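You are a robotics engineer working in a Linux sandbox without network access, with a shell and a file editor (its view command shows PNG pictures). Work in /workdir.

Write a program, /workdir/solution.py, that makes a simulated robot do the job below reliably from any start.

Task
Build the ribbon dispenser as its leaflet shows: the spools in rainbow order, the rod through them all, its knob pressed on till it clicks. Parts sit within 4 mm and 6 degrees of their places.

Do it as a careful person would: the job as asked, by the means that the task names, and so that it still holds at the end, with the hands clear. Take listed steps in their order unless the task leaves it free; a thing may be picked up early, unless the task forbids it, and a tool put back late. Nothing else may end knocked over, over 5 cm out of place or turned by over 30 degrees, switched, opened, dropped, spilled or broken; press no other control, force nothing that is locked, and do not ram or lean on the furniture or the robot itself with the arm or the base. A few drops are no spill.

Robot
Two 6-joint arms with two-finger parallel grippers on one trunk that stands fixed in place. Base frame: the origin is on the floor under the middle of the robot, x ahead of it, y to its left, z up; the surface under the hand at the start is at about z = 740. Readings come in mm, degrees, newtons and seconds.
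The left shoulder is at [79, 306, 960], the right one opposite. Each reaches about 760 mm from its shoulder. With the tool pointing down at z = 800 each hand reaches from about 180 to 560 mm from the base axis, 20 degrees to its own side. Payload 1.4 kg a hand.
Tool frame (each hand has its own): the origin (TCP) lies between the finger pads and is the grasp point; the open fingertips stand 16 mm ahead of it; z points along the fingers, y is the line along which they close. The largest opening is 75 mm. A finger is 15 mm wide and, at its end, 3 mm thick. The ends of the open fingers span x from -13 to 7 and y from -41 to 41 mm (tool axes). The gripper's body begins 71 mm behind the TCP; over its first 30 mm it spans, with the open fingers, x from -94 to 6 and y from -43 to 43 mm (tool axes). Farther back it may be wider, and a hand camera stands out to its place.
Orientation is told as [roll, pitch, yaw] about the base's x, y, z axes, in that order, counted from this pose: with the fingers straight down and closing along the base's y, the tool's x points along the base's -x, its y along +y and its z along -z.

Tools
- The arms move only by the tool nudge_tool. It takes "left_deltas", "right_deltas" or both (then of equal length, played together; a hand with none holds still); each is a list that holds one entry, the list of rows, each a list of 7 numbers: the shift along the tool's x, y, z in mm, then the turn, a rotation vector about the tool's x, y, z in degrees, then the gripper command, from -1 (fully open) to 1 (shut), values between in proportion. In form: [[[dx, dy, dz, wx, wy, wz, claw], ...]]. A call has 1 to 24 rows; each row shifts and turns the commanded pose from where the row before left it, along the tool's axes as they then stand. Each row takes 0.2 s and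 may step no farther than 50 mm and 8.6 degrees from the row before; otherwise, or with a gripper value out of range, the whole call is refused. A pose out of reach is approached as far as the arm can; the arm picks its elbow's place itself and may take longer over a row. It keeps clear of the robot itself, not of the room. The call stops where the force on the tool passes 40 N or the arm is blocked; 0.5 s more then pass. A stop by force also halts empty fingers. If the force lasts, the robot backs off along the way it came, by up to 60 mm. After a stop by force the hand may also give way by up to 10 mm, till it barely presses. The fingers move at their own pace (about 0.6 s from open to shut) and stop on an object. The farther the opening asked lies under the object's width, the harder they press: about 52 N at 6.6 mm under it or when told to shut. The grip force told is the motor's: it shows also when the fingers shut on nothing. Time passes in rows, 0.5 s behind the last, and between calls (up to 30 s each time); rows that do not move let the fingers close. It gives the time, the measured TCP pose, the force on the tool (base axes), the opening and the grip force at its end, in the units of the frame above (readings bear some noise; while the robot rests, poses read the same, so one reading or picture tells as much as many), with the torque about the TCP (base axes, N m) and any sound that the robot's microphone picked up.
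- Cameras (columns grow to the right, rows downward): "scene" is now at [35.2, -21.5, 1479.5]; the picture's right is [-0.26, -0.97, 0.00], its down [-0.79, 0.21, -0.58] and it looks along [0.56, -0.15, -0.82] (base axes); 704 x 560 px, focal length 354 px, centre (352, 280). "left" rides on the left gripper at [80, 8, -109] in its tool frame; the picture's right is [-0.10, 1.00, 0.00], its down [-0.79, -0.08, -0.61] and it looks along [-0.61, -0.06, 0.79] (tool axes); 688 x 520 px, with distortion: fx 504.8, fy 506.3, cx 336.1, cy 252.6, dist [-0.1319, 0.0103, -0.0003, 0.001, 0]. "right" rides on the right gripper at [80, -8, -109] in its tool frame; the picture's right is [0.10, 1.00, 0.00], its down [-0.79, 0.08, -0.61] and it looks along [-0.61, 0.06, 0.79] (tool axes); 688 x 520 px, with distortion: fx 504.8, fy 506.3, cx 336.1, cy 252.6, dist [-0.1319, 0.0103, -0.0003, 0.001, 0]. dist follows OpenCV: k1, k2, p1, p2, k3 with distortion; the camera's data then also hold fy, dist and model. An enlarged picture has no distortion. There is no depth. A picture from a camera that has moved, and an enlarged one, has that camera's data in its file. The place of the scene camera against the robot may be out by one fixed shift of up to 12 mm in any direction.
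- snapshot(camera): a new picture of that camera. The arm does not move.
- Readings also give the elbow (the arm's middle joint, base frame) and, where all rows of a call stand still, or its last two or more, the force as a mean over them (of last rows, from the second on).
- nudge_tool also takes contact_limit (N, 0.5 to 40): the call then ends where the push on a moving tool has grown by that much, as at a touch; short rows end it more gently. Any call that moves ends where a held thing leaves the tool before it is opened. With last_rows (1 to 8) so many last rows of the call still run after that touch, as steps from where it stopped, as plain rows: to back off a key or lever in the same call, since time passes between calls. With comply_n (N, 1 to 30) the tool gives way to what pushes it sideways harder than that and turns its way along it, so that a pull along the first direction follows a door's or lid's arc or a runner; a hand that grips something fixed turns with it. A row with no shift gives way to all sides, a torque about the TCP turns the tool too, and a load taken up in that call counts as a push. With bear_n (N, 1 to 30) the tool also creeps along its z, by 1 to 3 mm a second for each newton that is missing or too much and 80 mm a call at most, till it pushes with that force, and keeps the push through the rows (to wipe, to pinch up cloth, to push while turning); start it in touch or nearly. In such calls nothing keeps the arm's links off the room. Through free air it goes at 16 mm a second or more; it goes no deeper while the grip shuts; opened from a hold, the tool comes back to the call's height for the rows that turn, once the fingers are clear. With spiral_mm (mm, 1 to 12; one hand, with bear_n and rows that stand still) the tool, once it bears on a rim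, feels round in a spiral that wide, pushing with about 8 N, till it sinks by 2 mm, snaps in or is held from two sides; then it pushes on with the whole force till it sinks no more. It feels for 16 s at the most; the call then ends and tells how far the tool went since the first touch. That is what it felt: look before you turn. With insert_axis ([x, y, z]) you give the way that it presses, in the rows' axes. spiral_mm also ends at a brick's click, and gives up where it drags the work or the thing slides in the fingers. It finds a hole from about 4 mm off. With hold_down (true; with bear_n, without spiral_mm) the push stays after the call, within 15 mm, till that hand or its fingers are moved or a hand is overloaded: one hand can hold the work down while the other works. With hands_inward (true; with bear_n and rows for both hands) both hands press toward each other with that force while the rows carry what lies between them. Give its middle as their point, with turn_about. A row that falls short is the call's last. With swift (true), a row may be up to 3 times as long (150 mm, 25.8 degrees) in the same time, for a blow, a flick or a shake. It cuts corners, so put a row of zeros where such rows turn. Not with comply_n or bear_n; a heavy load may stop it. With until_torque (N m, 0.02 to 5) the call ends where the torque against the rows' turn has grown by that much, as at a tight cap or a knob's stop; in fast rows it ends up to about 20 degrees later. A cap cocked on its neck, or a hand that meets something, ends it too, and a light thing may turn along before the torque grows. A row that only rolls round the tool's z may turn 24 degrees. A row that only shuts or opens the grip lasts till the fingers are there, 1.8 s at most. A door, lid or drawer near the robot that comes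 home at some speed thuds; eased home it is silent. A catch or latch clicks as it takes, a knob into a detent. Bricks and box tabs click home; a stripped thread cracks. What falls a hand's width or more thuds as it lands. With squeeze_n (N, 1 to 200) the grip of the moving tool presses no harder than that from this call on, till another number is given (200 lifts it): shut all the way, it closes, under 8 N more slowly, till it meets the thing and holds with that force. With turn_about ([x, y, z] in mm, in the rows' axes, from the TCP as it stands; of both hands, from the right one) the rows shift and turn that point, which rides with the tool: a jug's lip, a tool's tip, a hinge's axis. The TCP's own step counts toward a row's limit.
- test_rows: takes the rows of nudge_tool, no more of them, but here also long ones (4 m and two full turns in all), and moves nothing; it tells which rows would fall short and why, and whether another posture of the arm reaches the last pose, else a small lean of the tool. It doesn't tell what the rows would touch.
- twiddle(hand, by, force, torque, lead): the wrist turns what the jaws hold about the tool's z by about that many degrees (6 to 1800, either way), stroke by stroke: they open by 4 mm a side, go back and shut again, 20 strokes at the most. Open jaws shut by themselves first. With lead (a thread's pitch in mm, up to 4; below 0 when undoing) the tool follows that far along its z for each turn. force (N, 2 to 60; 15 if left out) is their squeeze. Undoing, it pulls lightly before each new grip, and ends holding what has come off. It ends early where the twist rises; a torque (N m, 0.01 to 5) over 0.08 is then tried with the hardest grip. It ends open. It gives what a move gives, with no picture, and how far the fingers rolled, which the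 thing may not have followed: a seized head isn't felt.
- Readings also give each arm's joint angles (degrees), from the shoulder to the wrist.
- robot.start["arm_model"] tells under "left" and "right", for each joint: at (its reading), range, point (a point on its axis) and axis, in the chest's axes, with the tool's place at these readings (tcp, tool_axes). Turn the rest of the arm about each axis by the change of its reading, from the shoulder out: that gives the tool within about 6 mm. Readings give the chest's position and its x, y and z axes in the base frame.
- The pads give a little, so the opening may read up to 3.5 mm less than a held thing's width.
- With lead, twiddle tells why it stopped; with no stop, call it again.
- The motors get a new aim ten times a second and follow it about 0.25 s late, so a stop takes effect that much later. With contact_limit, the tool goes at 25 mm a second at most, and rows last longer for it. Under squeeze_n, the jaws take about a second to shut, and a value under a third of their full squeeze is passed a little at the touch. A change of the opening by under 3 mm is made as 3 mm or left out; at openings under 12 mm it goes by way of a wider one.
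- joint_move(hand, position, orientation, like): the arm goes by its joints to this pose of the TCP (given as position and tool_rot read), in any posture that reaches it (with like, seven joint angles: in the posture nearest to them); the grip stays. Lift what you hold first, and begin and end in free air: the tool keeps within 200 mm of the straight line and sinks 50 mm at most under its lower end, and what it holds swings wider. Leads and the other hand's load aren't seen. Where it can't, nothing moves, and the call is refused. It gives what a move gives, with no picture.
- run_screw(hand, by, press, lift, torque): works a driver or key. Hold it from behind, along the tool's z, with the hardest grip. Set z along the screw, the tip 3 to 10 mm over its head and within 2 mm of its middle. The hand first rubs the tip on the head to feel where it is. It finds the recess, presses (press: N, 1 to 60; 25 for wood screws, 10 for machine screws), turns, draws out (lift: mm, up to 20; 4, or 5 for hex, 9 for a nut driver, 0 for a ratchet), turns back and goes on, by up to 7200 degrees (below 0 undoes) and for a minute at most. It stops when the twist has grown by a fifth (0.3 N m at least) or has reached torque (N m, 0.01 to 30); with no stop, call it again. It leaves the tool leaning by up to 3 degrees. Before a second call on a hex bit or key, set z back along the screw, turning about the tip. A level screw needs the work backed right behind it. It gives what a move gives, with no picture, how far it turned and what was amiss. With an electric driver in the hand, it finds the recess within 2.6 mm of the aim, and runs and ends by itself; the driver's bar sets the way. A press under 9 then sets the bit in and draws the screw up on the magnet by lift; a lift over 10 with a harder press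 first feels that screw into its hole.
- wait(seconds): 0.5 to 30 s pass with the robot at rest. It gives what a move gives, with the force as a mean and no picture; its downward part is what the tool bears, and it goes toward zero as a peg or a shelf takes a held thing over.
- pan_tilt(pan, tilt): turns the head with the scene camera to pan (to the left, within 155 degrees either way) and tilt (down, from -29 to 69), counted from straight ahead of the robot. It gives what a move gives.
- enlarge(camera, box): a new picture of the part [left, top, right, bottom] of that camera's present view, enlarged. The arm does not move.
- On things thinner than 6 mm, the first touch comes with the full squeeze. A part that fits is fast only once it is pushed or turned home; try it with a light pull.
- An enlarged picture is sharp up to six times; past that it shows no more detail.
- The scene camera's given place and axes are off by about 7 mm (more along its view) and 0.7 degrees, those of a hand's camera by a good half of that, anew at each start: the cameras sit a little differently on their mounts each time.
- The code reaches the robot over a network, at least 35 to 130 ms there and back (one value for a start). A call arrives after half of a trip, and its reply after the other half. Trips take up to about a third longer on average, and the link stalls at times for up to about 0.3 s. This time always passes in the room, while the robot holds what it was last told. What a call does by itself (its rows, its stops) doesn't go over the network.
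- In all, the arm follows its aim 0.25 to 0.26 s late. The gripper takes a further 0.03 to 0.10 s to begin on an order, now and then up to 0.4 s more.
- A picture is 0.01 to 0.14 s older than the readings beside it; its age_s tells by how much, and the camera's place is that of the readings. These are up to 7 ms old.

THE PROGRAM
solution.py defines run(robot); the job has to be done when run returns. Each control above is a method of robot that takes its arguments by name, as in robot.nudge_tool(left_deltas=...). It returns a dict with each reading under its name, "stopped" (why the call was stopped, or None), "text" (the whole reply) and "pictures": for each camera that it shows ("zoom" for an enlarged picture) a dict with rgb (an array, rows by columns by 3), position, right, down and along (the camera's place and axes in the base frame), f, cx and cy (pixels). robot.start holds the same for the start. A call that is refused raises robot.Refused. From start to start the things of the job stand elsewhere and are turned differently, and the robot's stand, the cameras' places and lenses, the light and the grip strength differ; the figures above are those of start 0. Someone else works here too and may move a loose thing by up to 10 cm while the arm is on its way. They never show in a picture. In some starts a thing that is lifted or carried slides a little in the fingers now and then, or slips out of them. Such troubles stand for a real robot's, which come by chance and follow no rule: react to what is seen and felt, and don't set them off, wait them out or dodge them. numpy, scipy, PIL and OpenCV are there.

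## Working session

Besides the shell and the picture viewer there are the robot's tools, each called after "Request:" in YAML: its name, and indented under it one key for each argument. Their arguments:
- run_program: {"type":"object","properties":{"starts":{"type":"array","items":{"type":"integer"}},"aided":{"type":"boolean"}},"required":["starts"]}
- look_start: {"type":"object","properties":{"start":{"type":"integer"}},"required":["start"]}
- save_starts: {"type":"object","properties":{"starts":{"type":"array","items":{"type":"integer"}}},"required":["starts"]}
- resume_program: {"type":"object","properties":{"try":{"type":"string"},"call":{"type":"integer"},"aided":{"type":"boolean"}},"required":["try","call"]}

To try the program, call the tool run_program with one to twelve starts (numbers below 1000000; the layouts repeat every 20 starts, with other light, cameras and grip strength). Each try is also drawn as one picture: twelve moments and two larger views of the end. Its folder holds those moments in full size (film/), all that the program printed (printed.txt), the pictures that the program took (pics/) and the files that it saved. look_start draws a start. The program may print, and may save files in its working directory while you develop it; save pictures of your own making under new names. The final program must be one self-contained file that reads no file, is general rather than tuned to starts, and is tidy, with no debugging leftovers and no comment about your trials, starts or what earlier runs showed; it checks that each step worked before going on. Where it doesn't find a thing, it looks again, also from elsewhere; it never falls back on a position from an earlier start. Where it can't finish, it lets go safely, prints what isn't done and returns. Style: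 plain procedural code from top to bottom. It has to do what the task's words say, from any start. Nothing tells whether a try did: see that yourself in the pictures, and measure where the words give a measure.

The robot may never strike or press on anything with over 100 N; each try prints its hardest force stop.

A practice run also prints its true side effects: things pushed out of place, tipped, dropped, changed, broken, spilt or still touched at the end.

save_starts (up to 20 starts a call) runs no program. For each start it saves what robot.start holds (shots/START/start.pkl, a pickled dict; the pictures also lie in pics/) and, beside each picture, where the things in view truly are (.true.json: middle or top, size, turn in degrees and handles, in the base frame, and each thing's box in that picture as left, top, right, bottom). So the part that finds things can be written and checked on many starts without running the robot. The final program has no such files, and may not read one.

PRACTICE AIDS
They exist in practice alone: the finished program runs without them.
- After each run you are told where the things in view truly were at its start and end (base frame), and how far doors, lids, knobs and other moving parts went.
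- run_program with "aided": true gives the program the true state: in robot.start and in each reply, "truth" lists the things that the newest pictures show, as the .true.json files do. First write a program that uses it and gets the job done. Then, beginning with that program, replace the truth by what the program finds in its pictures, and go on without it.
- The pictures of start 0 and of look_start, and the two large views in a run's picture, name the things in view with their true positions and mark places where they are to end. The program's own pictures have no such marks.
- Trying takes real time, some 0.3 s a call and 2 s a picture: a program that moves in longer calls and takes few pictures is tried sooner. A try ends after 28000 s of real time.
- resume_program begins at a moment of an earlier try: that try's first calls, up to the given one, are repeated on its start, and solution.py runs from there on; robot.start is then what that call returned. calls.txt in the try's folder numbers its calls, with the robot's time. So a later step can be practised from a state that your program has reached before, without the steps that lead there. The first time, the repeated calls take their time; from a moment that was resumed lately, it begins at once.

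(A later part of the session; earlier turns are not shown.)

Request:
run_program:
  starts: [300,305,307,308,312,313,316,319,318,311,304,314]

```text
start 300: the program ran to its end; ended at 1050 s after 966 calls; force stops 0; side effects: none; picture: runs/035_start300/film.png
truly, at the start (base frame, mm): wooden end plate middle [445.0, 240.0, 788.0], turned -90.0 degrees; wooden end plate middle [445.0, 195.0, 788.0], turned -90.0 degrees; white divider middle [490.0, 140.0, 783.0], turned -90.0 degrees; white divider middle [490.0, 95.0, 783.0], turned -90.0 degrees; white divider middle [490.0, 50.0, 783.0], turned -90.0 degrees; white divider middle [395.0, 140.0, 783.0], turned -90.0 degrees; white divider middle [395.0, 95.0, 783.0], turned -90.0 degrees; red satin spool middle [390.0, -390.0, 774.0], turned -180.0 degrees; orange satin spool middle [490.0, -320.0, 774.0], turned -180.0 degrees; yellow satin spool middle [390.0, -460.0, 774.0], turned -180.0 degrees; green satin spool middle [490.0, -460.0, 774.0], turned -180.0 degrees; blue satin spool middle [390.0, -320.0, 774.0], turned -180.0 degrees; purple satin spool middle [490.0, -390.0, 774.0], turned -180.0 degrees; wooden spool rod middle [285.0, -129.0, 762.0], turned -16.0 degrees; teal notched rail middle [310.0, -385.0, 756.0], turned -90.0 degrees; teal notched rail middle [260.0, -385.0, 756.0], turned -90.0 degrees
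truly, at the end (base frame, mm): wooden end plate middle [421.0, -29.0, 796.0], turned -90.0 degrees; wooden end plate middle [421.0, -211.0, 796.0], turned -90.0 degrees; white divider middle [421.0, -60.0, 791.0], turned -90.0 degrees; white divider middle [421.0, -90.0, 791.0], turned -90.0 degrees; white divider middle [421.0, -120.0, 791.0], turned -90.0 degrees; white divider middle [421.0, -150.0, 791.0], turned -90.0 degrees; white divider middle [421.0, -180.0, 791.0], turned -90.0 degrees; red satin spool middle [422.0, -46.0, 794.0], turned 0.0 degrees; orange satin spool middle [421.0, -75.0, 794.0], turned 180.0 degrees; yellow satin spool middle [421.0, -105.0, 794.0], turned 0.0 degrees; green satin spool middle [421.0, -137.0, 794.0], turned 0.0 degrees; blue satin spool middle [422.0, -164.0, 794.0], turned 0.0 degrees; purple satin spool middle [421.0, -194.0, 794.0], turned 1.0 degrees; wooden spool rod middle [421.0, -124.0, 793.0], turned -1.0 degrees; teal notched rail middle [384.0, -120.0, 828.0], turned -90.0 degrees; teal notched rail middle [457.0, -120.0, 828.0], turned -90.0 degrees
The ribbon dispenser is built.

start 305: the program ran to its end; ended at 959 s after 859 calls; force stops 0; side effects: none; picture: runs/035_start305/film.png
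truly, at the start (base frame, mm): wooden end plate middle [395.0, 340.0, 788.0], turned -90.0 degrees; wooden end plate middle [395.0, 295.0, 788.0], turned -90.0 degrees; white divider middle [440.0, 240.0, 783.0], turned -90.0 degrees; white divider middle [440.0, 195.0, 783.0], turned -90.0 degrees; white divider middle [440.0, 150.0, 783.0], turned -90.0 degrees; white divider middle [345.0, 240.0, 783.0], turned -90.0 degrees; white divider middle [345.0, 195.0, 783.0], turned -90.0 degrees; red satin spool middle [340.0, -290.0, 774.0], turned -180.0 degrees; orange satin spool middle [440.0, -220.0, 774.0], turned -180.0 degrees; yellow satin spool middle [340.0, -360.0, 774.0], turned -180.0 degrees; green satin spool middle [440.0, -360.0, 774.0], turned -180.0 degrees; blue satin spool middle [340.0, -220.0, 774.0], turned -180.0 degrees; purple satin spool middle [440.0, -290.0, 774.0], turned -180.0 degrees; wooden spool rod middle [235.0, -29.0, 762.0], turned -16.0 degrees; teal notched rail middle [260.0, -285.0, 756.0], turned -90.0 degrees; teal notched rail middle [210.0, -285.0, 756.0], turned -90.0 degrees
truly, at the end (base frame, mm): wooden end plate middle [370.0, 71.0, 796.0], turned -90.0 degrees; wooden end plate middle [370.0, -111.0, 796.0], turned -90.0 degrees; white divider middle [371.0, 40.0, 791.0], turned -90.0 degrees; white divider middle [370.0, 10.0, 791.0], turned -90.0 degrees; white divider middle [370.0, -20.0, 791.0], turned -90.0 degrees; white divider middle [370.0, -50.0, 791.0], turned -90.0 degrees; white divider middle [371.0, -80.0, 791.0], turned -90.0 degrees; red satin spool middle [370.0, 56.0, 794.0], turned 180.0 degrees; orange satin spool middle [370.0, 24.0, 795.0], turned 180.0 degrees; yellow satin spool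 middle [371.0, -5.0, 794.0], turned 0.0 degrees; green satin spool middle [371.0, -36.0, 795.0], turned 180.0 degrees; blue satin spool middle [370.0, -64.0, 794.0], turned -180.0 degrees; purple satin spool middle [371.0, -95.0, 794.0], turned 0.0 degrees; wooden spool rod middle [370.0, -24.0, 793.0], turned 0.0 degrees; teal notched rail middle [333.0, -20.0, 828.0], turned -90.0 degrees; teal notched rail middle [407.0, -20.0, 828.0], turned 90.0 degrees
The ribbon dispenser is built.

start 307: the program ran to its end; ended at 1045 s after 945 calls; force stops 0; side effects: none; picture: runs/035_start307/film.png
truly, at the start (base frame, mm): wooden end plate middle [395.0, 340.0, 788.0], turned -90.0 degrees; wooden end plate middle [395.0, 295.0, 788.0], turned -90.0 degrees; white divider middle [440.0, 240.0, 783.0], turned -90.0 degrees; white divider middle [440.0, 195.0, 783.0], turned -90.0 degrees; white divider middle [440.0, 150.0, 783.0], turned -90.0 degrees; white divider middle [345.0, 240.0, 783.0], turned -90.0 degrees; white divider middle [345.0, 195.0, 783.0], turned -90.0 degrees; red satin spool middle [340.0, -290.0, 774.0], turned 180.0 degrees; orange satin spool middle [440.0, -220.0, 774.0], turned 180.0 degrees; yellow satin spool middle [340.0, -360.0, 774.0], turned 180.0 degrees; green satin spool middle [440.0, -360.0, 774.0], turned 180.0 degrees; blue satin spool middle [340.0, -220.0, 774.0], turned 180.0 degrees; purple satin spool middle [440.0, -290.0, 774.0], turned 180.0 degrees; wooden spool rod middle [235.0, -29.0, 762.0], turned -16.0 degrees; teal notched rail middle [260.0, -285.0, 756.0], turned -90.0 degrees; teal notched rail middle [210.0, -285.0, 756.0], turned -90.0 degrees
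truly, at the end (base frame, mm): wooden end plate middle [370.0, 71.0, 796.0], turned -90.0 degrees; wooden end plate middle [370.0, -111.0, 796.0], turned -90.0 degrees; white divider middle [371.0, 40.0, 791.0], turned -90.0 degrees; white divider middle [370.0, 10.0, 791.0], turned -90.0 degrees; white divider middle [371.0, -20.0, 791.0], turned -90.0 degrees; white divider middle [370.0, -50.0, 791.0], turned -90.0 degrees; white divider middle [370.0, -80.0, 791.0], turned -90.0 degrees; red satin spool middle [371.0, 56.0, 794.0], turned 179.0 degrees; orange satin spool middle [371.0, 25.0, 795.0], turned 179.0 degrees; yellow satin spool middle [370.0, -6.0, 794.0], turned -2.0 degrees; green satin spool middle [370.0, -37.0, 794.0], turned -178.0 degrees; blue satin spool middle [370.0, -65.0, 795.0], turned -179.0 degrees; purple satin spool middle [370.0, -96.0, 794.0], turned -1.0 degrees; wooden spool rod middle [370.0, -24.0, 793.0], turned -1.0 degrees; teal notched rail middle [333.0, -20.0, 828.0], turned -90.0 degrees; teal notched rail middle [407.0, -21.0, 828.0], turned 90.0 degrees
The ribbon dispenser is built.

start 308: the program ran to its end; ended at 1063 s after 929 calls; force stops 0; side effects: none; picture: runs/035_start308/film.png
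truly, at the start (base frame, mm): wooden end plate middle [395.0, 290.0, 788.0], turned -90.0 degrees; wooden end plate middle [395.0, 245.0, 788.0], turned -90.0 degrees; white divider middle [440.0, 190.0, 783.0], turned -90.0 degrees; white divider middle [440.0, 145.0, 783.0], turned -90.0 degrees; white divider middle [440.0, 100.0, 783.0], turned -90.0 degrees; white divider middle [345.0, 190.0, 783.0], turned -90.0 degrees; white divider middle [345.0, 145.0, 783.0], turned -90.0 degrees; red satin spool middle [340.0, -340.0, 774.0], turned 180.0 degrees; orange satin spool middle [440.0, -270.0, 774.0], turned 180.0 degrees; yellow satin spool middle [340.0, -410.0, 774.0], turned 180.0 degrees; green satin spool middle [440.0, -410.0, 774.0], turned 180.0 degrees; blue satin spool middle [340.0, -270.0, 774.0], turned 180.0 degrees; purple satin spool middle [440.0, -340.0, 774.0], turned 180.0 degrees; wooden spool rod middle [235.0, -79.0, 762.0], turned -16.0 degrees; teal notched rail middle [260.0, -335.0, 756.0], turned -90.0 degrees; teal notched rail middle [210.0, -335.0, 756.0], turned -90.0 degrees
truly, at the end (base frame, mm): wooden end plate middle [371.0, 21.0, 796.0], turned -90.0 degrees; wooden end plate middle [371.0, -161.0, 796.0], turned -90.0 degrees; white divider middle [371.0, -10.0, 791.0], turned -90.0 degrees; white divider middle [370.0, -40.0, 791.0], turned -90.0 degrees; white divider middle [371.0, -70.0, 791.0], turned -90.0 degrees; white divider middle [370.0, -100.0, 791.0], turned -90.0 degrees; white divider middle [371.0, -130.0, 791.0], turned -90.0 degrees; red satin spool middle [370.0, 6.0, 794.0], turned 4.0 degrees; orange satin spool middle [371.0, -25.0, 794.0], turned 0.0 degrees; yellow satin spool middle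 [371.0, -55.0, 794.0], turned 0.0 degrees; green satin spool middle [371.0, -87.0, 794.0], turned -2.0 degrees; blue satin spool middle [371.0, -114.0, 794.0], turned 0.0 degrees; purple satin spool middle [370.0, -146.0, 794.0], turned -178.0 degrees; wooden spool rod middle [371.0, -74.0, 793.0], turned 0.0 degrees; teal notched rail middle [334.0, -70.0, 828.0], turned -90.0 degrees; teal notched rail middle [408.0, -70.0, 828.0], turned -90.0 degrees
The ribbon dispenser is built.

start 312: the program ran to its end; ended at 1227 s after 1065 calls; force stops 0; side effects: none; picture: runs/035_start312/film.png
truly, at the start (base frame, mm): wooden end plate middle [445.0, 340.0, 788.0], turned -90.0 degrees; wooden end plate middle [445.0, 295.0, 788.0], turned -90.0 degrees; white divider middle [490.0, 240.0, 783.0], turned -90.0 degrees; white divider middle [490.0, 195.0, 783.0], turned -90.0 degrees; white divider middle [490.0, 150.0, 783.0], turned -90.0 degrees; white divider middle [395.0, 240.0, 783.0], turned -90.0 degrees; white divider middle [395.0, 195.0, 783.0], turned -90.0 degrees; red satin spool middle [390.0, -290.0, 774.0], turned 180.0 degrees; orange satin spool middle [490.0, -220.0, 774.0], turned 180.0 degrees; yellow satin spool middle [390.0, -360.0, 774.0], turned 180.0 degrees; green satin spool middle [490.0, -360.0, 774.0], turned 180.0 degrees; blue satin spool middle [390.0, -220.0, 774.0], turned 180.0 degrees; wooden spool rod middle [285.0, -29.0, 762.0], turned -16.0 degrees; teal notched rail middle [310.0, -285.0, 756.0], turned -90.0 degrees; teal notched rail middle [260.0, -285.0, 756.0], turned -90.0 degrees; teal end knob middle [310.0, 180.0, 758.0], turned -89.0 degrees
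truly, at the end (base frame, mm): wooden end plate middle [420.0, 71.0, 796.0], turned -90.0 degrees; wooden end plate middle [421.0, -111.0, 796.0], turned -90.0 degrees; white divider middle [421.0, 40.0, 791.0], turned -90.0 degrees; white divider middle [420.0, 10.0, 791.0], turned -90.0 degrees; white divider middle [420.0, -20.0, 791.0], turned -90.0 degrees; white divider middle [421.0, -50.0, 791.0], turned -90.0 degrees; white divider middle [421.0, -80.0, 791.0], turned -90.0 degrees; red satin spool middle [421.0, 56.0, 794.0], turned 178.0 degrees; orange satin spool middle [421.0, 24.0, 794.0], turned -178.0 degrees; yellow satin spool middle [420.0, -6.0, 794.0], turned -1.0 degrees; green satin spool middle [421.0, -36.0, 794.0], turned -1.0 degrees; blue satin spool middle [421.0, -66.0, 794.0], turned 0.0 degrees; purple satin spool middle [421.0, -96.0, 794.0], turned 0.0 degrees; wooden spool rod middle [420.0, -24.0, 793.0], turned 0.0 degrees; teal notched rail middle [383.0, -21.0, 828.0], turned -90.0 degrees; teal notched rail middle [457.0, -20.0, 828.0], turned -90.0 degrees
The ribbon dispenser is built.

start 313: the program ran to its end; ended at 994 s after 941 calls; force stops 0; side effects: none; picture: runs/035_start313/film.png
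truly, at the start (base frame, mm): wooden end plate middle [445.0, 390.0, 788.0], turned -90.0 degrees; wooden end plate middle [445.0, 345.0, 788.0], turned -90.0 degrees; white divider middle [490.0, 290.0, 783.0], turned -90.0 degrees; white divider middle [490.0, 245.0, 783.0], turned -90.0 degrees; white divider middle [490.0, 200.0, 783.0], turned -90.0 degrees; white divider middle [395.0, 290.0, 783.0], turned -90.0 degrees; white divider middle [395.0, 245.0, 783.0], turned -90.0 degrees; red satin spool middle [390.0, -240.0, 774.0], turned 180.0 degrees; orange satin spool middle [490.0, -170.0, 774.0], turned 180.0 degrees; yellow satin spool middle [390.0, -310.0, 774.0], turned 180.0 degrees; green satin spool middle [490.0, -310.0, 774.0], turned 180.0 degrees; blue satin spool middle [390.0, -170.0, 774.0], turned 180.0 degrees; purple satin spool middle [490.0, -240.0, 774.0], turned 180.0 degrees; wooden spool rod middle [285.0, 21.0, 762.0], turned -16.0 degrees; teal notched rail middle [310.0, -235.0, 756.0], turned -90.0 degrees; teal notched rail middle [260.0, -235.0, 756.0], turned -90.0 degrees
truly, at the end (base frame, mm): wooden end plate middle [421.0, 121.0, 796.0], turned -90.0 degrees; wooden end plate middle [420.0, -61.0, 796.0], turned -90.0 degrees; white divider middle [421.0, 90.0, 791.0], turned -90.0 degrees; white divider middle [421.0, 60.0, 791.0], turned -90.0 degrees; white divider middle [420.0, 30.0, 791.0], turned -90.0 degrees; white divider middle [421.0, 0.0, 791.0], turned -90.0 degrees; white divider middle [420.0, -30.0, 791.0], turned -90.0 degrees; red satin spool middle [418.0, 106.0, 794.0], turned 0.0 degrees; orange satin spool middle [421.0, 76.0, 794.0], turned 0.0 degrees; yellow satin spool middle [420.0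, 46.0, 795.0], turned -3.0 degrees; green satin spool middle [421.0, 14.0, 794.0], turned 0.0 degrees; blue satin spool middle [421.0, -15.0, 795.0], turned 180.0 degrees; purple satin spool middle [420.0, -45.0, 794.0], turned 0.0 degrees; wooden spool rod middle [420.0, 26.0, 793.0], turned -1.0 degrees; teal notched rail middle [383.0, 30.0, 828.0], turned -90.0 degrees; teal notched rail middle [457.0, 30.0, 828.0], turned -90.0 degrees
The ribbon dispenser is built.

start 316: the program ran to its end; ended at 1071 s after 920 calls; force stops 0; side effects: none; picture: runs/035_start316/film.png
truly, at the start (base frame, mm): wooden end plate middle [445.0, 340.0, 788.0], turned -90.0 degrees; wooden end plate middle [445.0, 295.0, 788.0], turned -90.0 degrees; white divider middle [490.0, 240.0, 783.0], turned -90.0 degrees; white divider middle [490.0, 195.0, 783.0], turned -90.0 degrees; white divider middle [490.0, 150.0, 783.0], turned -90.0 degrees; white divider middle [395.0, 240.0, 783.0], turned -90.0 degrees; white divider middle [395.0, 195.0, 783.0], turned -90.0 degrees; red satin spool middle [390.0, -290.0, 774.0], turned 180.0 degrees; orange satin spool middle [490.0, -220.0, 774.0], turned 180.0 degrees; yellow satin spool middle [390.0, -360.0, 774.0], turned 180.0 degrees; green satin spool middle [490.0, -360.0, 774.0], turned 180.0 degrees; blue satin spool middle [390.0, -220.0, 774.0], turned 180.0 degrees; purple satin spool middle [490.0, -290.0, 774.0], turned 180.0 degrees; wooden spool rod middle [285.0, -29.0, 762.0], turned -16.0 degrees; teal notched rail middle [310.0, -285.0, 756.0], turned -90.0 degrees; teal notched rail middle [260.0, -285.0, 756.0], turned -90.0 degrees
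truly, at the end (base frame, mm): wooden end plate middle [420.0, 71.0, 796.0], turned -90.0 degrees; wooden end plate middle [420.0, -111.0, 796.0], turned -90.0 degrees; white divider middle [421.0, 40.0, 791.0], turned -90.0 degrees; white divider middle [421.0, 10.0, 791.0], turned -90.0 degrees; white divider middle [420.0, -20.0, 791.0], turned -90.0 degrees; white divider middle [420.0, -50.0, 791.0], turned -90.0 degrees; white divider middle [421.0, -80.0, 791.0], turned -90.0 degrees; red satin spool middle [420.0, 56.0, 794.0], turned 180.0 degrees; orange satin spool middle [421.0, 24.0, 794.0], turned -180.0 degrees; yellow satin spool middle [421.0, -7.0, 794.0], turned 0.0 degrees; green satin spool middle [421.0, -36.0, 794.0], turned -2.0 degrees; blue satin spool middle [420.0, -65.0, 794.0], turned -180.0 degrees; purple satin spool middle [421.0, -95.0, 794.0], turned 0.0 degrees; wooden spool rod middle [420.0, -24.0, 793.0], turned 0.0 degrees; teal notched rail middle [383.0, -21.0, 828.0], turned 90.0 degrees; teal notched rail middle [457.0, -21.0, 828.0], turned -90.0 degrees
The ribbon dispenser is built.

start 319: the program ran to its end; ended at 1052 s after 929 calls; force stops 0; side effects: none; picture: runs/035_start319/film.png
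truly, at the start (base frame, mm): wooden end plate middle [445.0, 240.0, 788.0], turned -90.0 degrees; wooden end plate middle [445.0, 195.0, 788.0], turned -90.0 degrees; white divider middle [490.0, 140.0, 783.0], turned -90.0 degrees; white divider middle [490.0, 95.0, 783.0], turned -90.0 degrees; white divider middle [490.0, 50.0, 783.0], turned -90.0 degrees; white divider middle [395.0, 140.0, 783.0], turned -90.0 degrees; white divider middle [395.0, 95.0, 783.0], turned -90.0 degrees; red satin spool middle [390.0, -390.0, 774.0], turned 180.0 degrees; orange satin spool middle [490.0, -320.0, 774.0], turned 180.0 degrees; yellow satin spool middle [390.0, -460.0, 774.0], turned 180.0 degrees; green satin spool middle [490.0, -460.0, 774.0], turned 180.0 degrees; blue satin spool middle [390.0, -320.0, 774.0], turned 180.0 degrees; purple satin spool middle [490.0, -390.0, 774.0], turned 180.0 degrees; wooden spool rod middle [285.0, -129.0, 762.0], turned -16.0 degrees; teal notched rail middle [310.0, -385.0, 756.0], turned -90.0 degrees; teal notched rail middle [260.0, -385.0, 756.0], turned -90.0 degrees
truly, at the end (base frame, mm): wooden end plate middle [420.0, -29.0, 796.0], turned -90.0 degrees; wooden end plate middle [421.0, -211.0, 796.0], turned -90.0 degrees; white divider middle [421.0, -60.0, 791.0], turned -90.0 degrees; white divider middle [421.0, -90.0, 791.0], turned -90.0 degrees; white divider middle [421.0, -120.0, 791.0], turned -90.0 degrees; white divider middle [421.0, -150.0, 791.0], turned -90.0 degrees; white divider middle [421.0, -180.0, 791.0], turned -90.0 degrees; red satin spool middle [421.0, -47.0, 794.0], turned 0.0 degrees; orange satin spool middle [420.0, -75.0, 794.0], turned 180.0 degrees; yellow satin spool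 middle [421.0, -106.0, 794.0], turned 0.0 degrees; green satin spool middle [421.0, -136.0, 794.0], turned 0.0 degrees; blue satin spool middle [420.0, -166.0, 794.0], turned 180.0 degrees; purple satin spool middle [421.0, -196.0, 794.0], turned 0.0 degrees; wooden spool rod middle [421.0, -124.0, 793.0], turned 0.0 degrees; teal notched rail middle [383.0, -120.0, 828.0], turned 90.0 degrees; teal notched rail middle [457.0, -120.0, 828.0], turned -90.0 degrees
The ribbon dispenser is built.

start 318: the program ran to its end; ended at 1175 s after 978 calls; force stops 0; side effects: none; picture: runs/035_start318/film.png
truly, at the start (base frame, mm): wooden end plate middle [395.0, 290.0, 788.0], turned -90.0 degrees; wooden end plate middle [395.0, 245.0, 788.0], turned -90.0 degrees; white divider middle [440.0, 190.0, 783.0], turned -90.0 degrees; white divider middle [440.0, 145.0, 783.0], turned -90.0 degrees; white divider middle [440.0, 100.0, 783.0], turned -90.0 degrees; white divider middle [345.0, 190.0, 783.0], turned -90.0 degrees; white divider middle [345.0, 145.0, 783.0], turned -90.0 degrees; red satin spool middle [340.0, -340.0, 774.0], turned 180.0 degrees; orange satin spool middle [440.0, -270.0, 774.0], turned 180.0 degrees; yellow satin spool middle [340.0, -410.0, 774.0], turned 180.0 degrees; green satin spool middle [440.0, -410.0, 774.0], turned 180.0 degrees; blue satin spool middle [340.0, -270.0, 774.0], turned 180.0 degrees; purple satin spool middle [440.0, -340.0, 774.0], turned 180.0 degrees; wooden spool rod middle [235.0, -79.0, 762.0], turned -16.0 degrees; teal notched rail middle [183.0, -395.0, 756.0], turned 88.0 degrees; teal notched rail middle [210.0, -335.0, 756.0], turned -90.0 degrees
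truly, at the end (base frame, mm): wooden end plate middle [371.0, 21.0, 796.0], turned -90.0 degrees; wooden end plate middle [371.0, -161.0, 796.0], turned -90.0 degrees; white divider middle [371.0, -10.0, 791.0], turned -90.0 degrees; white divider middle [370.0, -40.0, 791.0], turned -90.0 degrees; white divider middle [370.0, -70.0, 791.0], turned -90.0 degrees; white divider middle [370.0, -100.0, 791.0], turned -90.0 degrees; white divider middle [371.0, -130.0, 791.0], turned -90.0 degrees; red satin spool middle [371.0, 6.0, 794.0], turned 0.0 degrees; orange satin spool middle [372.0, -26.0, 794.0], turned 0.0 degrees; yellow satin spool middle [371.0, -56.0, 794.0], turned 0.0 degrees; green satin spool middle [371.0, -86.0, 795.0], turned 0.0 degrees; blue satin spool middle [371.0, -117.0, 794.0], turned -178.0 degrees; purple satin spool middle [371.0, -146.0, 794.0], turned 0.0 degrees; wooden spool rod middle [371.0, -73.0, 793.0], turned 0.0 degrees; teal notched rail middle [334.0, -70.0, 828.0], turned -90.0 degrees; teal notched rail middle [407.0, -70.0, 828.0], turned 90.0 degrees
The ribbon dispenser is built.

start 311: the program ran to its end; ended at 1182 s after 1078 calls; force stops 0; side effects: none; picture: runs/035_start311/film.png
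truly, at the start (base frame, mm): wooden end plate middle [545.0, 340.0, 788.0], turned -90.0 degrees; wooden end plate middle [545.0, 295.0, 788.0], turned -90.0 degrees; white divider middle [590.0, 240.0, 783.0], turned -90.0 degrees; white divider middle [590.0, 195.0, 783.0], turned -90.0 degrees; white divider middle [590.0, 150.0, 783.0], turned -90.0 degrees; white divider middle [495.0, 240.0, 783.0], turned -90.0 degrees; white divider middle [495.0, 195.0, 783.0], turned -90.0 degrees; red satin spool middle [490.0, -290.0, 774.0], turned 180.0 degrees; orange satin spool middle [590.0, -220.0, 774.0], turned 180.0 degrees; yellow satin spool middle [490.0, -360.0, 774.0], turned 180.0 degrees; green satin spool middle [590.0, -360.0, 774.0], turned 180.0 degrees; blue satin spool middle [490.0, -220.0, 774.0], turned 180.0 degrees; wooden spool rod middle [385.0, -29.0, 762.0], turned -16.0 degrees; teal notched rail middle [410.0, -285.0, 756.0], turned -90.0 degrees; teal notched rail middle [328.0, -271.0, 756.0], turned -89.0 degrees; teal end knob middle [410.0, 180.0, 758.0], turned -89.0 degrees
truly, at the end (base frame, mm): wooden end plate middle [521.0, 71.0, 796.0], turned -90.0 degrees; wooden end plate middle [520.0, -111.0, 796.0], turned -90.0 degrees; white divider middle [521.0, 40.0, 791.0], turned -90.0 degrees; white divider middle [521.0, 10.0, 791.0], turned -90.0 degrees; white divider middle [521.0, -20.0, 791.0], turned -90.0 degrees; white divider middle [521.0, -50.0, 791.0], turned -90.0 degrees; white divider middle [521.0, -80.0, 791.0], turned -90.0 degrees; red satin spool middle [519.0, 56.0, 794.0], turned 0.0 degrees; orange satin spool middle [521.0, 27.0, 794.0], turned 180.0 degrees; yellow satin spool middle [518.0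, -4.0, 794.0], turned 0.0 degrees; green satin spool middle [522.0, -35.0, 795.0], turned 0.0 degrees; blue satin spool middle [520.0, -64.0, 795.0], turned 1.0 degrees; purple satin spool middle [521.0, -93.0, 794.0], turned 0.0 degrees; wooden spool rod middle [520.0, -24.0, 793.0], turned 0.0 degrees; teal notched rail middle [483.0, -20.0, 828.0], turned 90.0 degrees; teal notched rail middle [557.0, -19.0, 828.0], turned -90.0 degrees
The ribbon dispenser is built.

start 304: the program ran to its end; ended at 1128 s after 1019 calls; force stops 0; side effects: none; picture: runs/035_start304/film.png
truly, at the start (base frame, mm): wooden end plate middle [545.0, 290.0, 788.0], turned -90.0 degrees; wooden end plate middle [545.0, 245.0, 788.0], turned -90.0 degrees; white divider middle [590.0, 190.0, 783.0], turned -90.0 degrees; white divider middle [590.0, 145.0, 783.0], turned -90.0 degrees; white divider middle [590.0, 100.0, 783.0], turned -90.0 degrees; white divider middle [495.0, 190.0, 783.0], turned -90.0 degrees; white divider middle [495.0, 145.0, 783.0], turned -90.0 degrees; red satin spool middle [490.0, -340.0, 774.0], turned 180.0 degrees; orange satin spool middle [590.0, -270.0, 774.0], turned 180.0 degrees; yellow satin spool middle [490.0, -410.0, 774.0], turned 180.0 degrees; green satin spool middle [590.0, -410.0, 774.0], turned 180.0 degrees; blue satin spool middle [490.0, -270.0, 774.0], turned 180.0 degrees; purple satin spool middle [590.0, -340.0, 774.0], turned 180.0 degrees; wooden spool rod middle [385.0, -79.0, 762.0], turned -16.0 degrees; teal notched rail middle [410.0, -335.0, 756.0], turned -90.0 degrees; teal notched rail middle [360.0, -335.0, 756.0], turned -90.0 degrees
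truly, at the end (base frame, mm): wooden end plate middle [519.0, 21.0, 796.0], turned -89.0 degrees; wooden end plate middle [520.0, -161.0, 796.0], turned -89.0 degrees; white divider middle [519.0, -10.0, 791.0], turned -89.0 degrees; white divider middle [520.0, -40.0, 791.0], turned -90.0 degrees; white divider middle [520.0, -70.0, 791.0], turned -89.0 degrees; white divider middle [520.0, -100.0, 791.0], turned -89.0 degrees; white divider middle [520.0, -130.0, 791.0], turned -89.0 degrees; red satin spool middle [517.0, 5.0, 794.0], turned 0.0 degrees; orange satin spool middle [519.0, -25.0, 795.0], turned -180.0 degrees; yellow satin spool middle [521.0, -55.0, 794.0], turned 1.0 degrees; green satin spool middle [522.0, -86.0, 795.0], turned 0.0 degrees; blue satin spool middle [521.0, -115.0, 794.0], turned -179.0 degrees; purple satin spool middle [519.0, -146.0, 794.0], turned 0.0 degrees; wooden spool rod middle [520.0, -75.0, 793.0], turned 0.0 degrees; teal notched rail middle [482.0, -71.0, 828.0], turned 90.0 degrees; teal notched rail middle [556.0, -69.0, 828.0], turned 90.0 degrees
The ribbon dispenser is built.

start 314: the program ran to its end; ended at 1232 s after 1105 calls; force stops 0; side effects: none; picture: runs/035_start314/film.png
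truly, at the start (base frame, mm): wooden end plate middle [445.0, 290.0, 788.0], turned -90.0 degrees; wooden end plate middle [445.0, 245.0, 788.0], turned -90.0 degrees; white divider middle [490.0, 190.0, 783.0], turned -90.0 degrees; white divider middle [490.0, 145.0, 783.0], turned -90.0 degrees; white divider middle [490.0, 100.0, 783.0], turned -90.0 degrees; white divider middle [395.0, 190.0, 783.0], turned -90.0 degrees; white divider middle [395.0, 145.0, 783.0], turned -90.0 degrees; red satin spool middle [390.0, -340.0, 774.0], turned 180.0 degrees; orange satin spool middle [490.0, -270.0, 774.0], turned 180.0 degrees; yellow satin spool middle [390.0, -410.0, 774.0], turned 180.0 degrees; green satin spool middle [490.0, -410.0, 774.0], turned 180.0 degrees; blue satin spool middle [390.0, -270.0, 774.0], turned 180.0 degrees; purple satin spool middle [490.0, -340.0, 774.0], turned 180.0 degrees; wooden spool rod middle [285.0, -79.0, 762.0], turned -16.0 degrees; teal notched rail middle [334.0, -386.0, 756.0], turned 84.0 degrees; teal notched rail middle [260.0, -335.0, 756.0], turned -90.0 degrees
truly, at the end (base frame, mm): wooden end plate middle [421.0, 21.0, 796.0], turned -90.0 degrees; wooden end plate middle [420.0, -161.0, 796.0], turned -90.0 degrees; white divider middle [421.0, -10.0, 791.0], turned -90.0 degrees; white divider middle [420.0, -40.0, 791.0], turned -90.0 degrees; white divider middle [421.0, -70.0, 791.0], turned -90.0 degrees; white divider middle [421.0, -100.0, 791.0], turned -90.0 degrees; white divider middle [421.0, -130.0, 791.0], turned -90.0 degrees; red satin spool middle [422.0, 4.0, 794.0], turned 0.0 degrees; orange satin spool middle [421.0, -26.0, 794.0], turned 180.0 degrees; yellow satin spool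 middle [422.0, -55.0, 794.0], turned 0.0 degrees; green satin spool middle [422.0, -84.0, 794.0], turned 0.0 degrees; blue satin spool middle [420.0, -114.0, 794.0], turned -180.0 degrees; purple satin spool middle [421.0, -146.0, 794.0], turned -1.0 degrees; wooden spool rod middle [421.0, -74.0, 793.0], turned 0.0 degrees; teal notched rail middle [384.0, -70.0, 828.0], turned -90.0 degrees; teal notched rail middle [457.0, -71.0, 828.0], turned -90.0 degrees
The ribbon dispenser is built.
```

```bash
cd /workdir
python3 - <<'E'
import cv2,numpy as np,glob,os,re
ims=[]
for s in (300,305,307,308,312,313,316,319,318,311,304,314):
    fs=sorted(glob.glob(f'/workdir/runs/035_start{s}/pics/*zoom.png'),key=lambda f:int(os.path.basename(f).split('_')[0]))
    im=cv2.resize(cv2.imread(fs[-3]),(500,375),interpolation=cv2.INTER_AREA);cv2.putText(im,str(s),(3,18),0,0.7,(0,0,255),2);ims.append(im)
cv2.imwrite('/tmp/b.jpg',np.vstack([np.hstack(ims[i:i+3]) for i in range(0,12,3)]))
# the knob press is the longest run of calls without a picture: print each move's duration in it
for d in sorted(glob.glob('/workdir/runs/03[35]_start*')):
    C=[l.split() for l in open(d+'/calls.txt')]
    best=[];cur=[]
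    for a,b in zip(C,C[1:]):
        if b[3] in('snapshot','enlarge'):
            if len(cur)>len(best): best=cur
            cur=[]
        elif b[3]=='nudge_tool': cur.append((b[0],float(b[1])-float(a[1])))
    print(d[-3:],best[0][0],best[-1][0],' '.join(f'{t:.1f}' for _,t in best))
E
```

```text
201 695 723 1.4 1.4 1.4 1.4 1.4 1.4 1.4 2.2 0.8 1.4 1.4 1.0 0.8 1.3 1.4 1.0
202 745 775 1.1 1.3 1.3 1.4 1.4 1.4 1.4 1.4 2.4 0.7 1.0 1.4 1.0 0.7 1.2 1.4 1.0
204 839 877 1.2 1.4 1.3 1.4 1.4 1.4 1.4 1.4 1.4 1.4 1.4 1.4 3.4 0.8 1.1 1.4 1.0 0.8 1.2 1.4 1.0
206 733 765 1.4 1.3 1.4 1.3 1.4 1.3 1.4 1.3 1.4 2.6 0.8 1.1 1.4 0.9 0.8 1.1 1.4 1.0
209 780 812 1.4 1.4 1.4 1.4 1.4 1.4 1.4 1.4 1.4 2.6 0.8 1.3 1.4 1.0 0.8 1.2 1.4 1.0
210 780 814 1.4 1.4 1.4 1.4 1.4 1.4 1.4 1.3 1.4 1.4 2.9 0.8 1.0 1.4 0.9 0.8 1.2 1.4 1.0
211 724 760 1.3 1.6 1.4 1.5 1.4 1.4 1.4 1.4 1.5 1.4 1.4 3.1 0.8 1.3 1.4 1.1 0.8 1.2 1.4 1.1
214 821 855 1.2 1.5 1.5 1.5 1.4 1.5 1.5 1.6 1.5 1.4 2.8 0.8 1.3 1.3 1.0 0.8 1.3 1.5 1.0
215 209 218 2.2 1.2 1.4 4.2 5.4 1.4
217 791 825 1.4 1.4 1.5 1.4 1.4 1.4 1.4 1.4 1.4 1.4 2.8 0.7 1.2 1.4 0.9 0.8 1.2 1.4 1.0
218 793 823 1.5 1.4 1.4 1.4 1.4 1.4 1.4 1.4 2.4 0.8 1.2 1.4 1.1 0.8 1.3 1.4 1.0
223 770 806 1.3 1.5 1.4 1.4 1.4 1.4 1.4 1.4 1.4 1.4 1.4 3.2 0.7 1.2 1.4 1.0 0.8 1.1 1.3 0.9
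300 803 835 1.4 1.4 1.5 1.3 1.4 1.4 1.4 1.4 1.3 2.5 0.7 1.2 1.3 1.0 0.8 1.1 1.3 1.0
304 852 888 1.4 1.4 1.4 1.4 1.4 1.4 1.3 1.4 1.4 1.4 1.4 3.0 0.8 1.2 1.4 1.0 0.8 1.2 1.4 1.0
305 690 718 1.4 1.4 1.4 1.4 1.4 1.4 1.4 2.2 0.8 1.2 1.4 1.0 0.8 1.2 1.4 1.0
307 710 740 1.1 1.3 1.4 1.4 1.3 1.4 1.4 1.4 2.3 0.8 1.1 1.4 1.0 0.8 1.2 1.2 1.0
308 749 777 1.5 1.4 1.4 1.4 1.5 1.4 1.4 2.2 0.8 1.2 1.4 1.0 0.8 1.2 1.4 1.0
311 795 835 1.2 1.4 1.3 1.4 1.4 1.3 1.3 1.4 1.4 1.4 1.4 1.4 1.4 3.6 0.8 1.1 1.5 1.0 0.7 1.2 1.4 0.9
312 875 907 1.4 1.4 1.4 1.4 1.4 1.4 1.4 1.4 1.4 2.6 0.8 1.4 1.3 1.0 0.8 1.4 1.4 0.9
313 756 790 1.4 1.4 1.4 1.3 1.3 1.3 1.4 1.4 1.4 1.4 2.8 0.8 1.1 1.4 1.0 0.8 1.1 1.3 1.0
314 907 941 1.4 1.4 1.4 1.3 1.4 1.4 1.4 1.4 1.4 1.4 2.8 0.8 1.1 1.2 1.0 0.8 1.1 1.4 1.0
316 743 775 1.2 1.4 1.4 1.4 1.4 1.4 1.4 1.4 1.4 2.6 0.9 1.2 1.4 1.0 0.8 1.0 1.4 1.0
318 739 769 1.5 1.3 1.3 1.5 1.4 1.4 1.4 1.4 2.4 0.9 1.2 1.4 1.0 0.8 1.5 1.4 0.9
319 773 805 1.4 1.4 1.4 1.4 1.4 1.4 1.4 1.4 1.3 2.6 0.8 1.1 1.4 0.9 0.8 1.2 1.4 1.0
```

View /tmp/b.jpg

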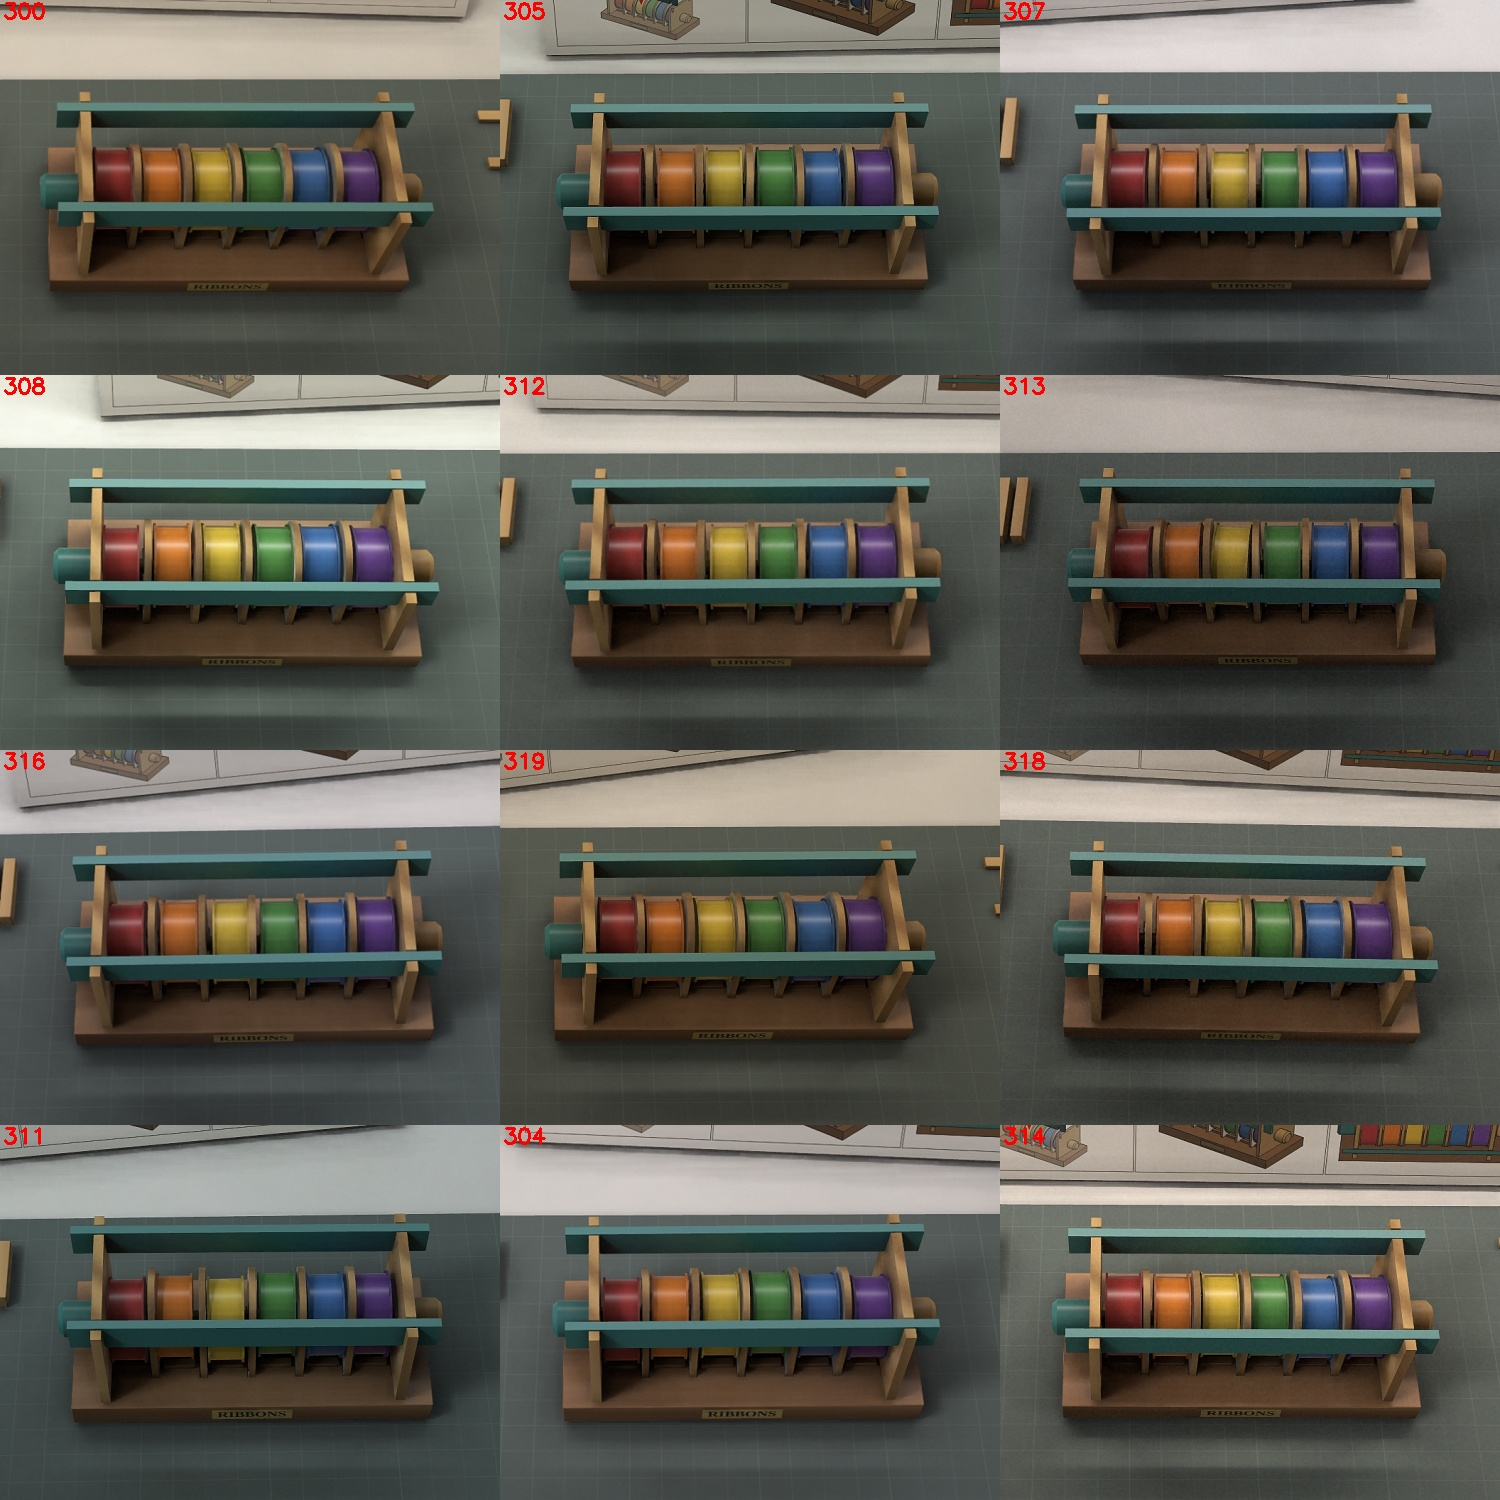

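```bash
cd /workdir; cmp solution.py runs/035_start300/solution.py && cmp solution.py runs/033_start201/solution.py && echo "solution.py is the file that was tried"
```

```text
solution.py is the file that was tried
```

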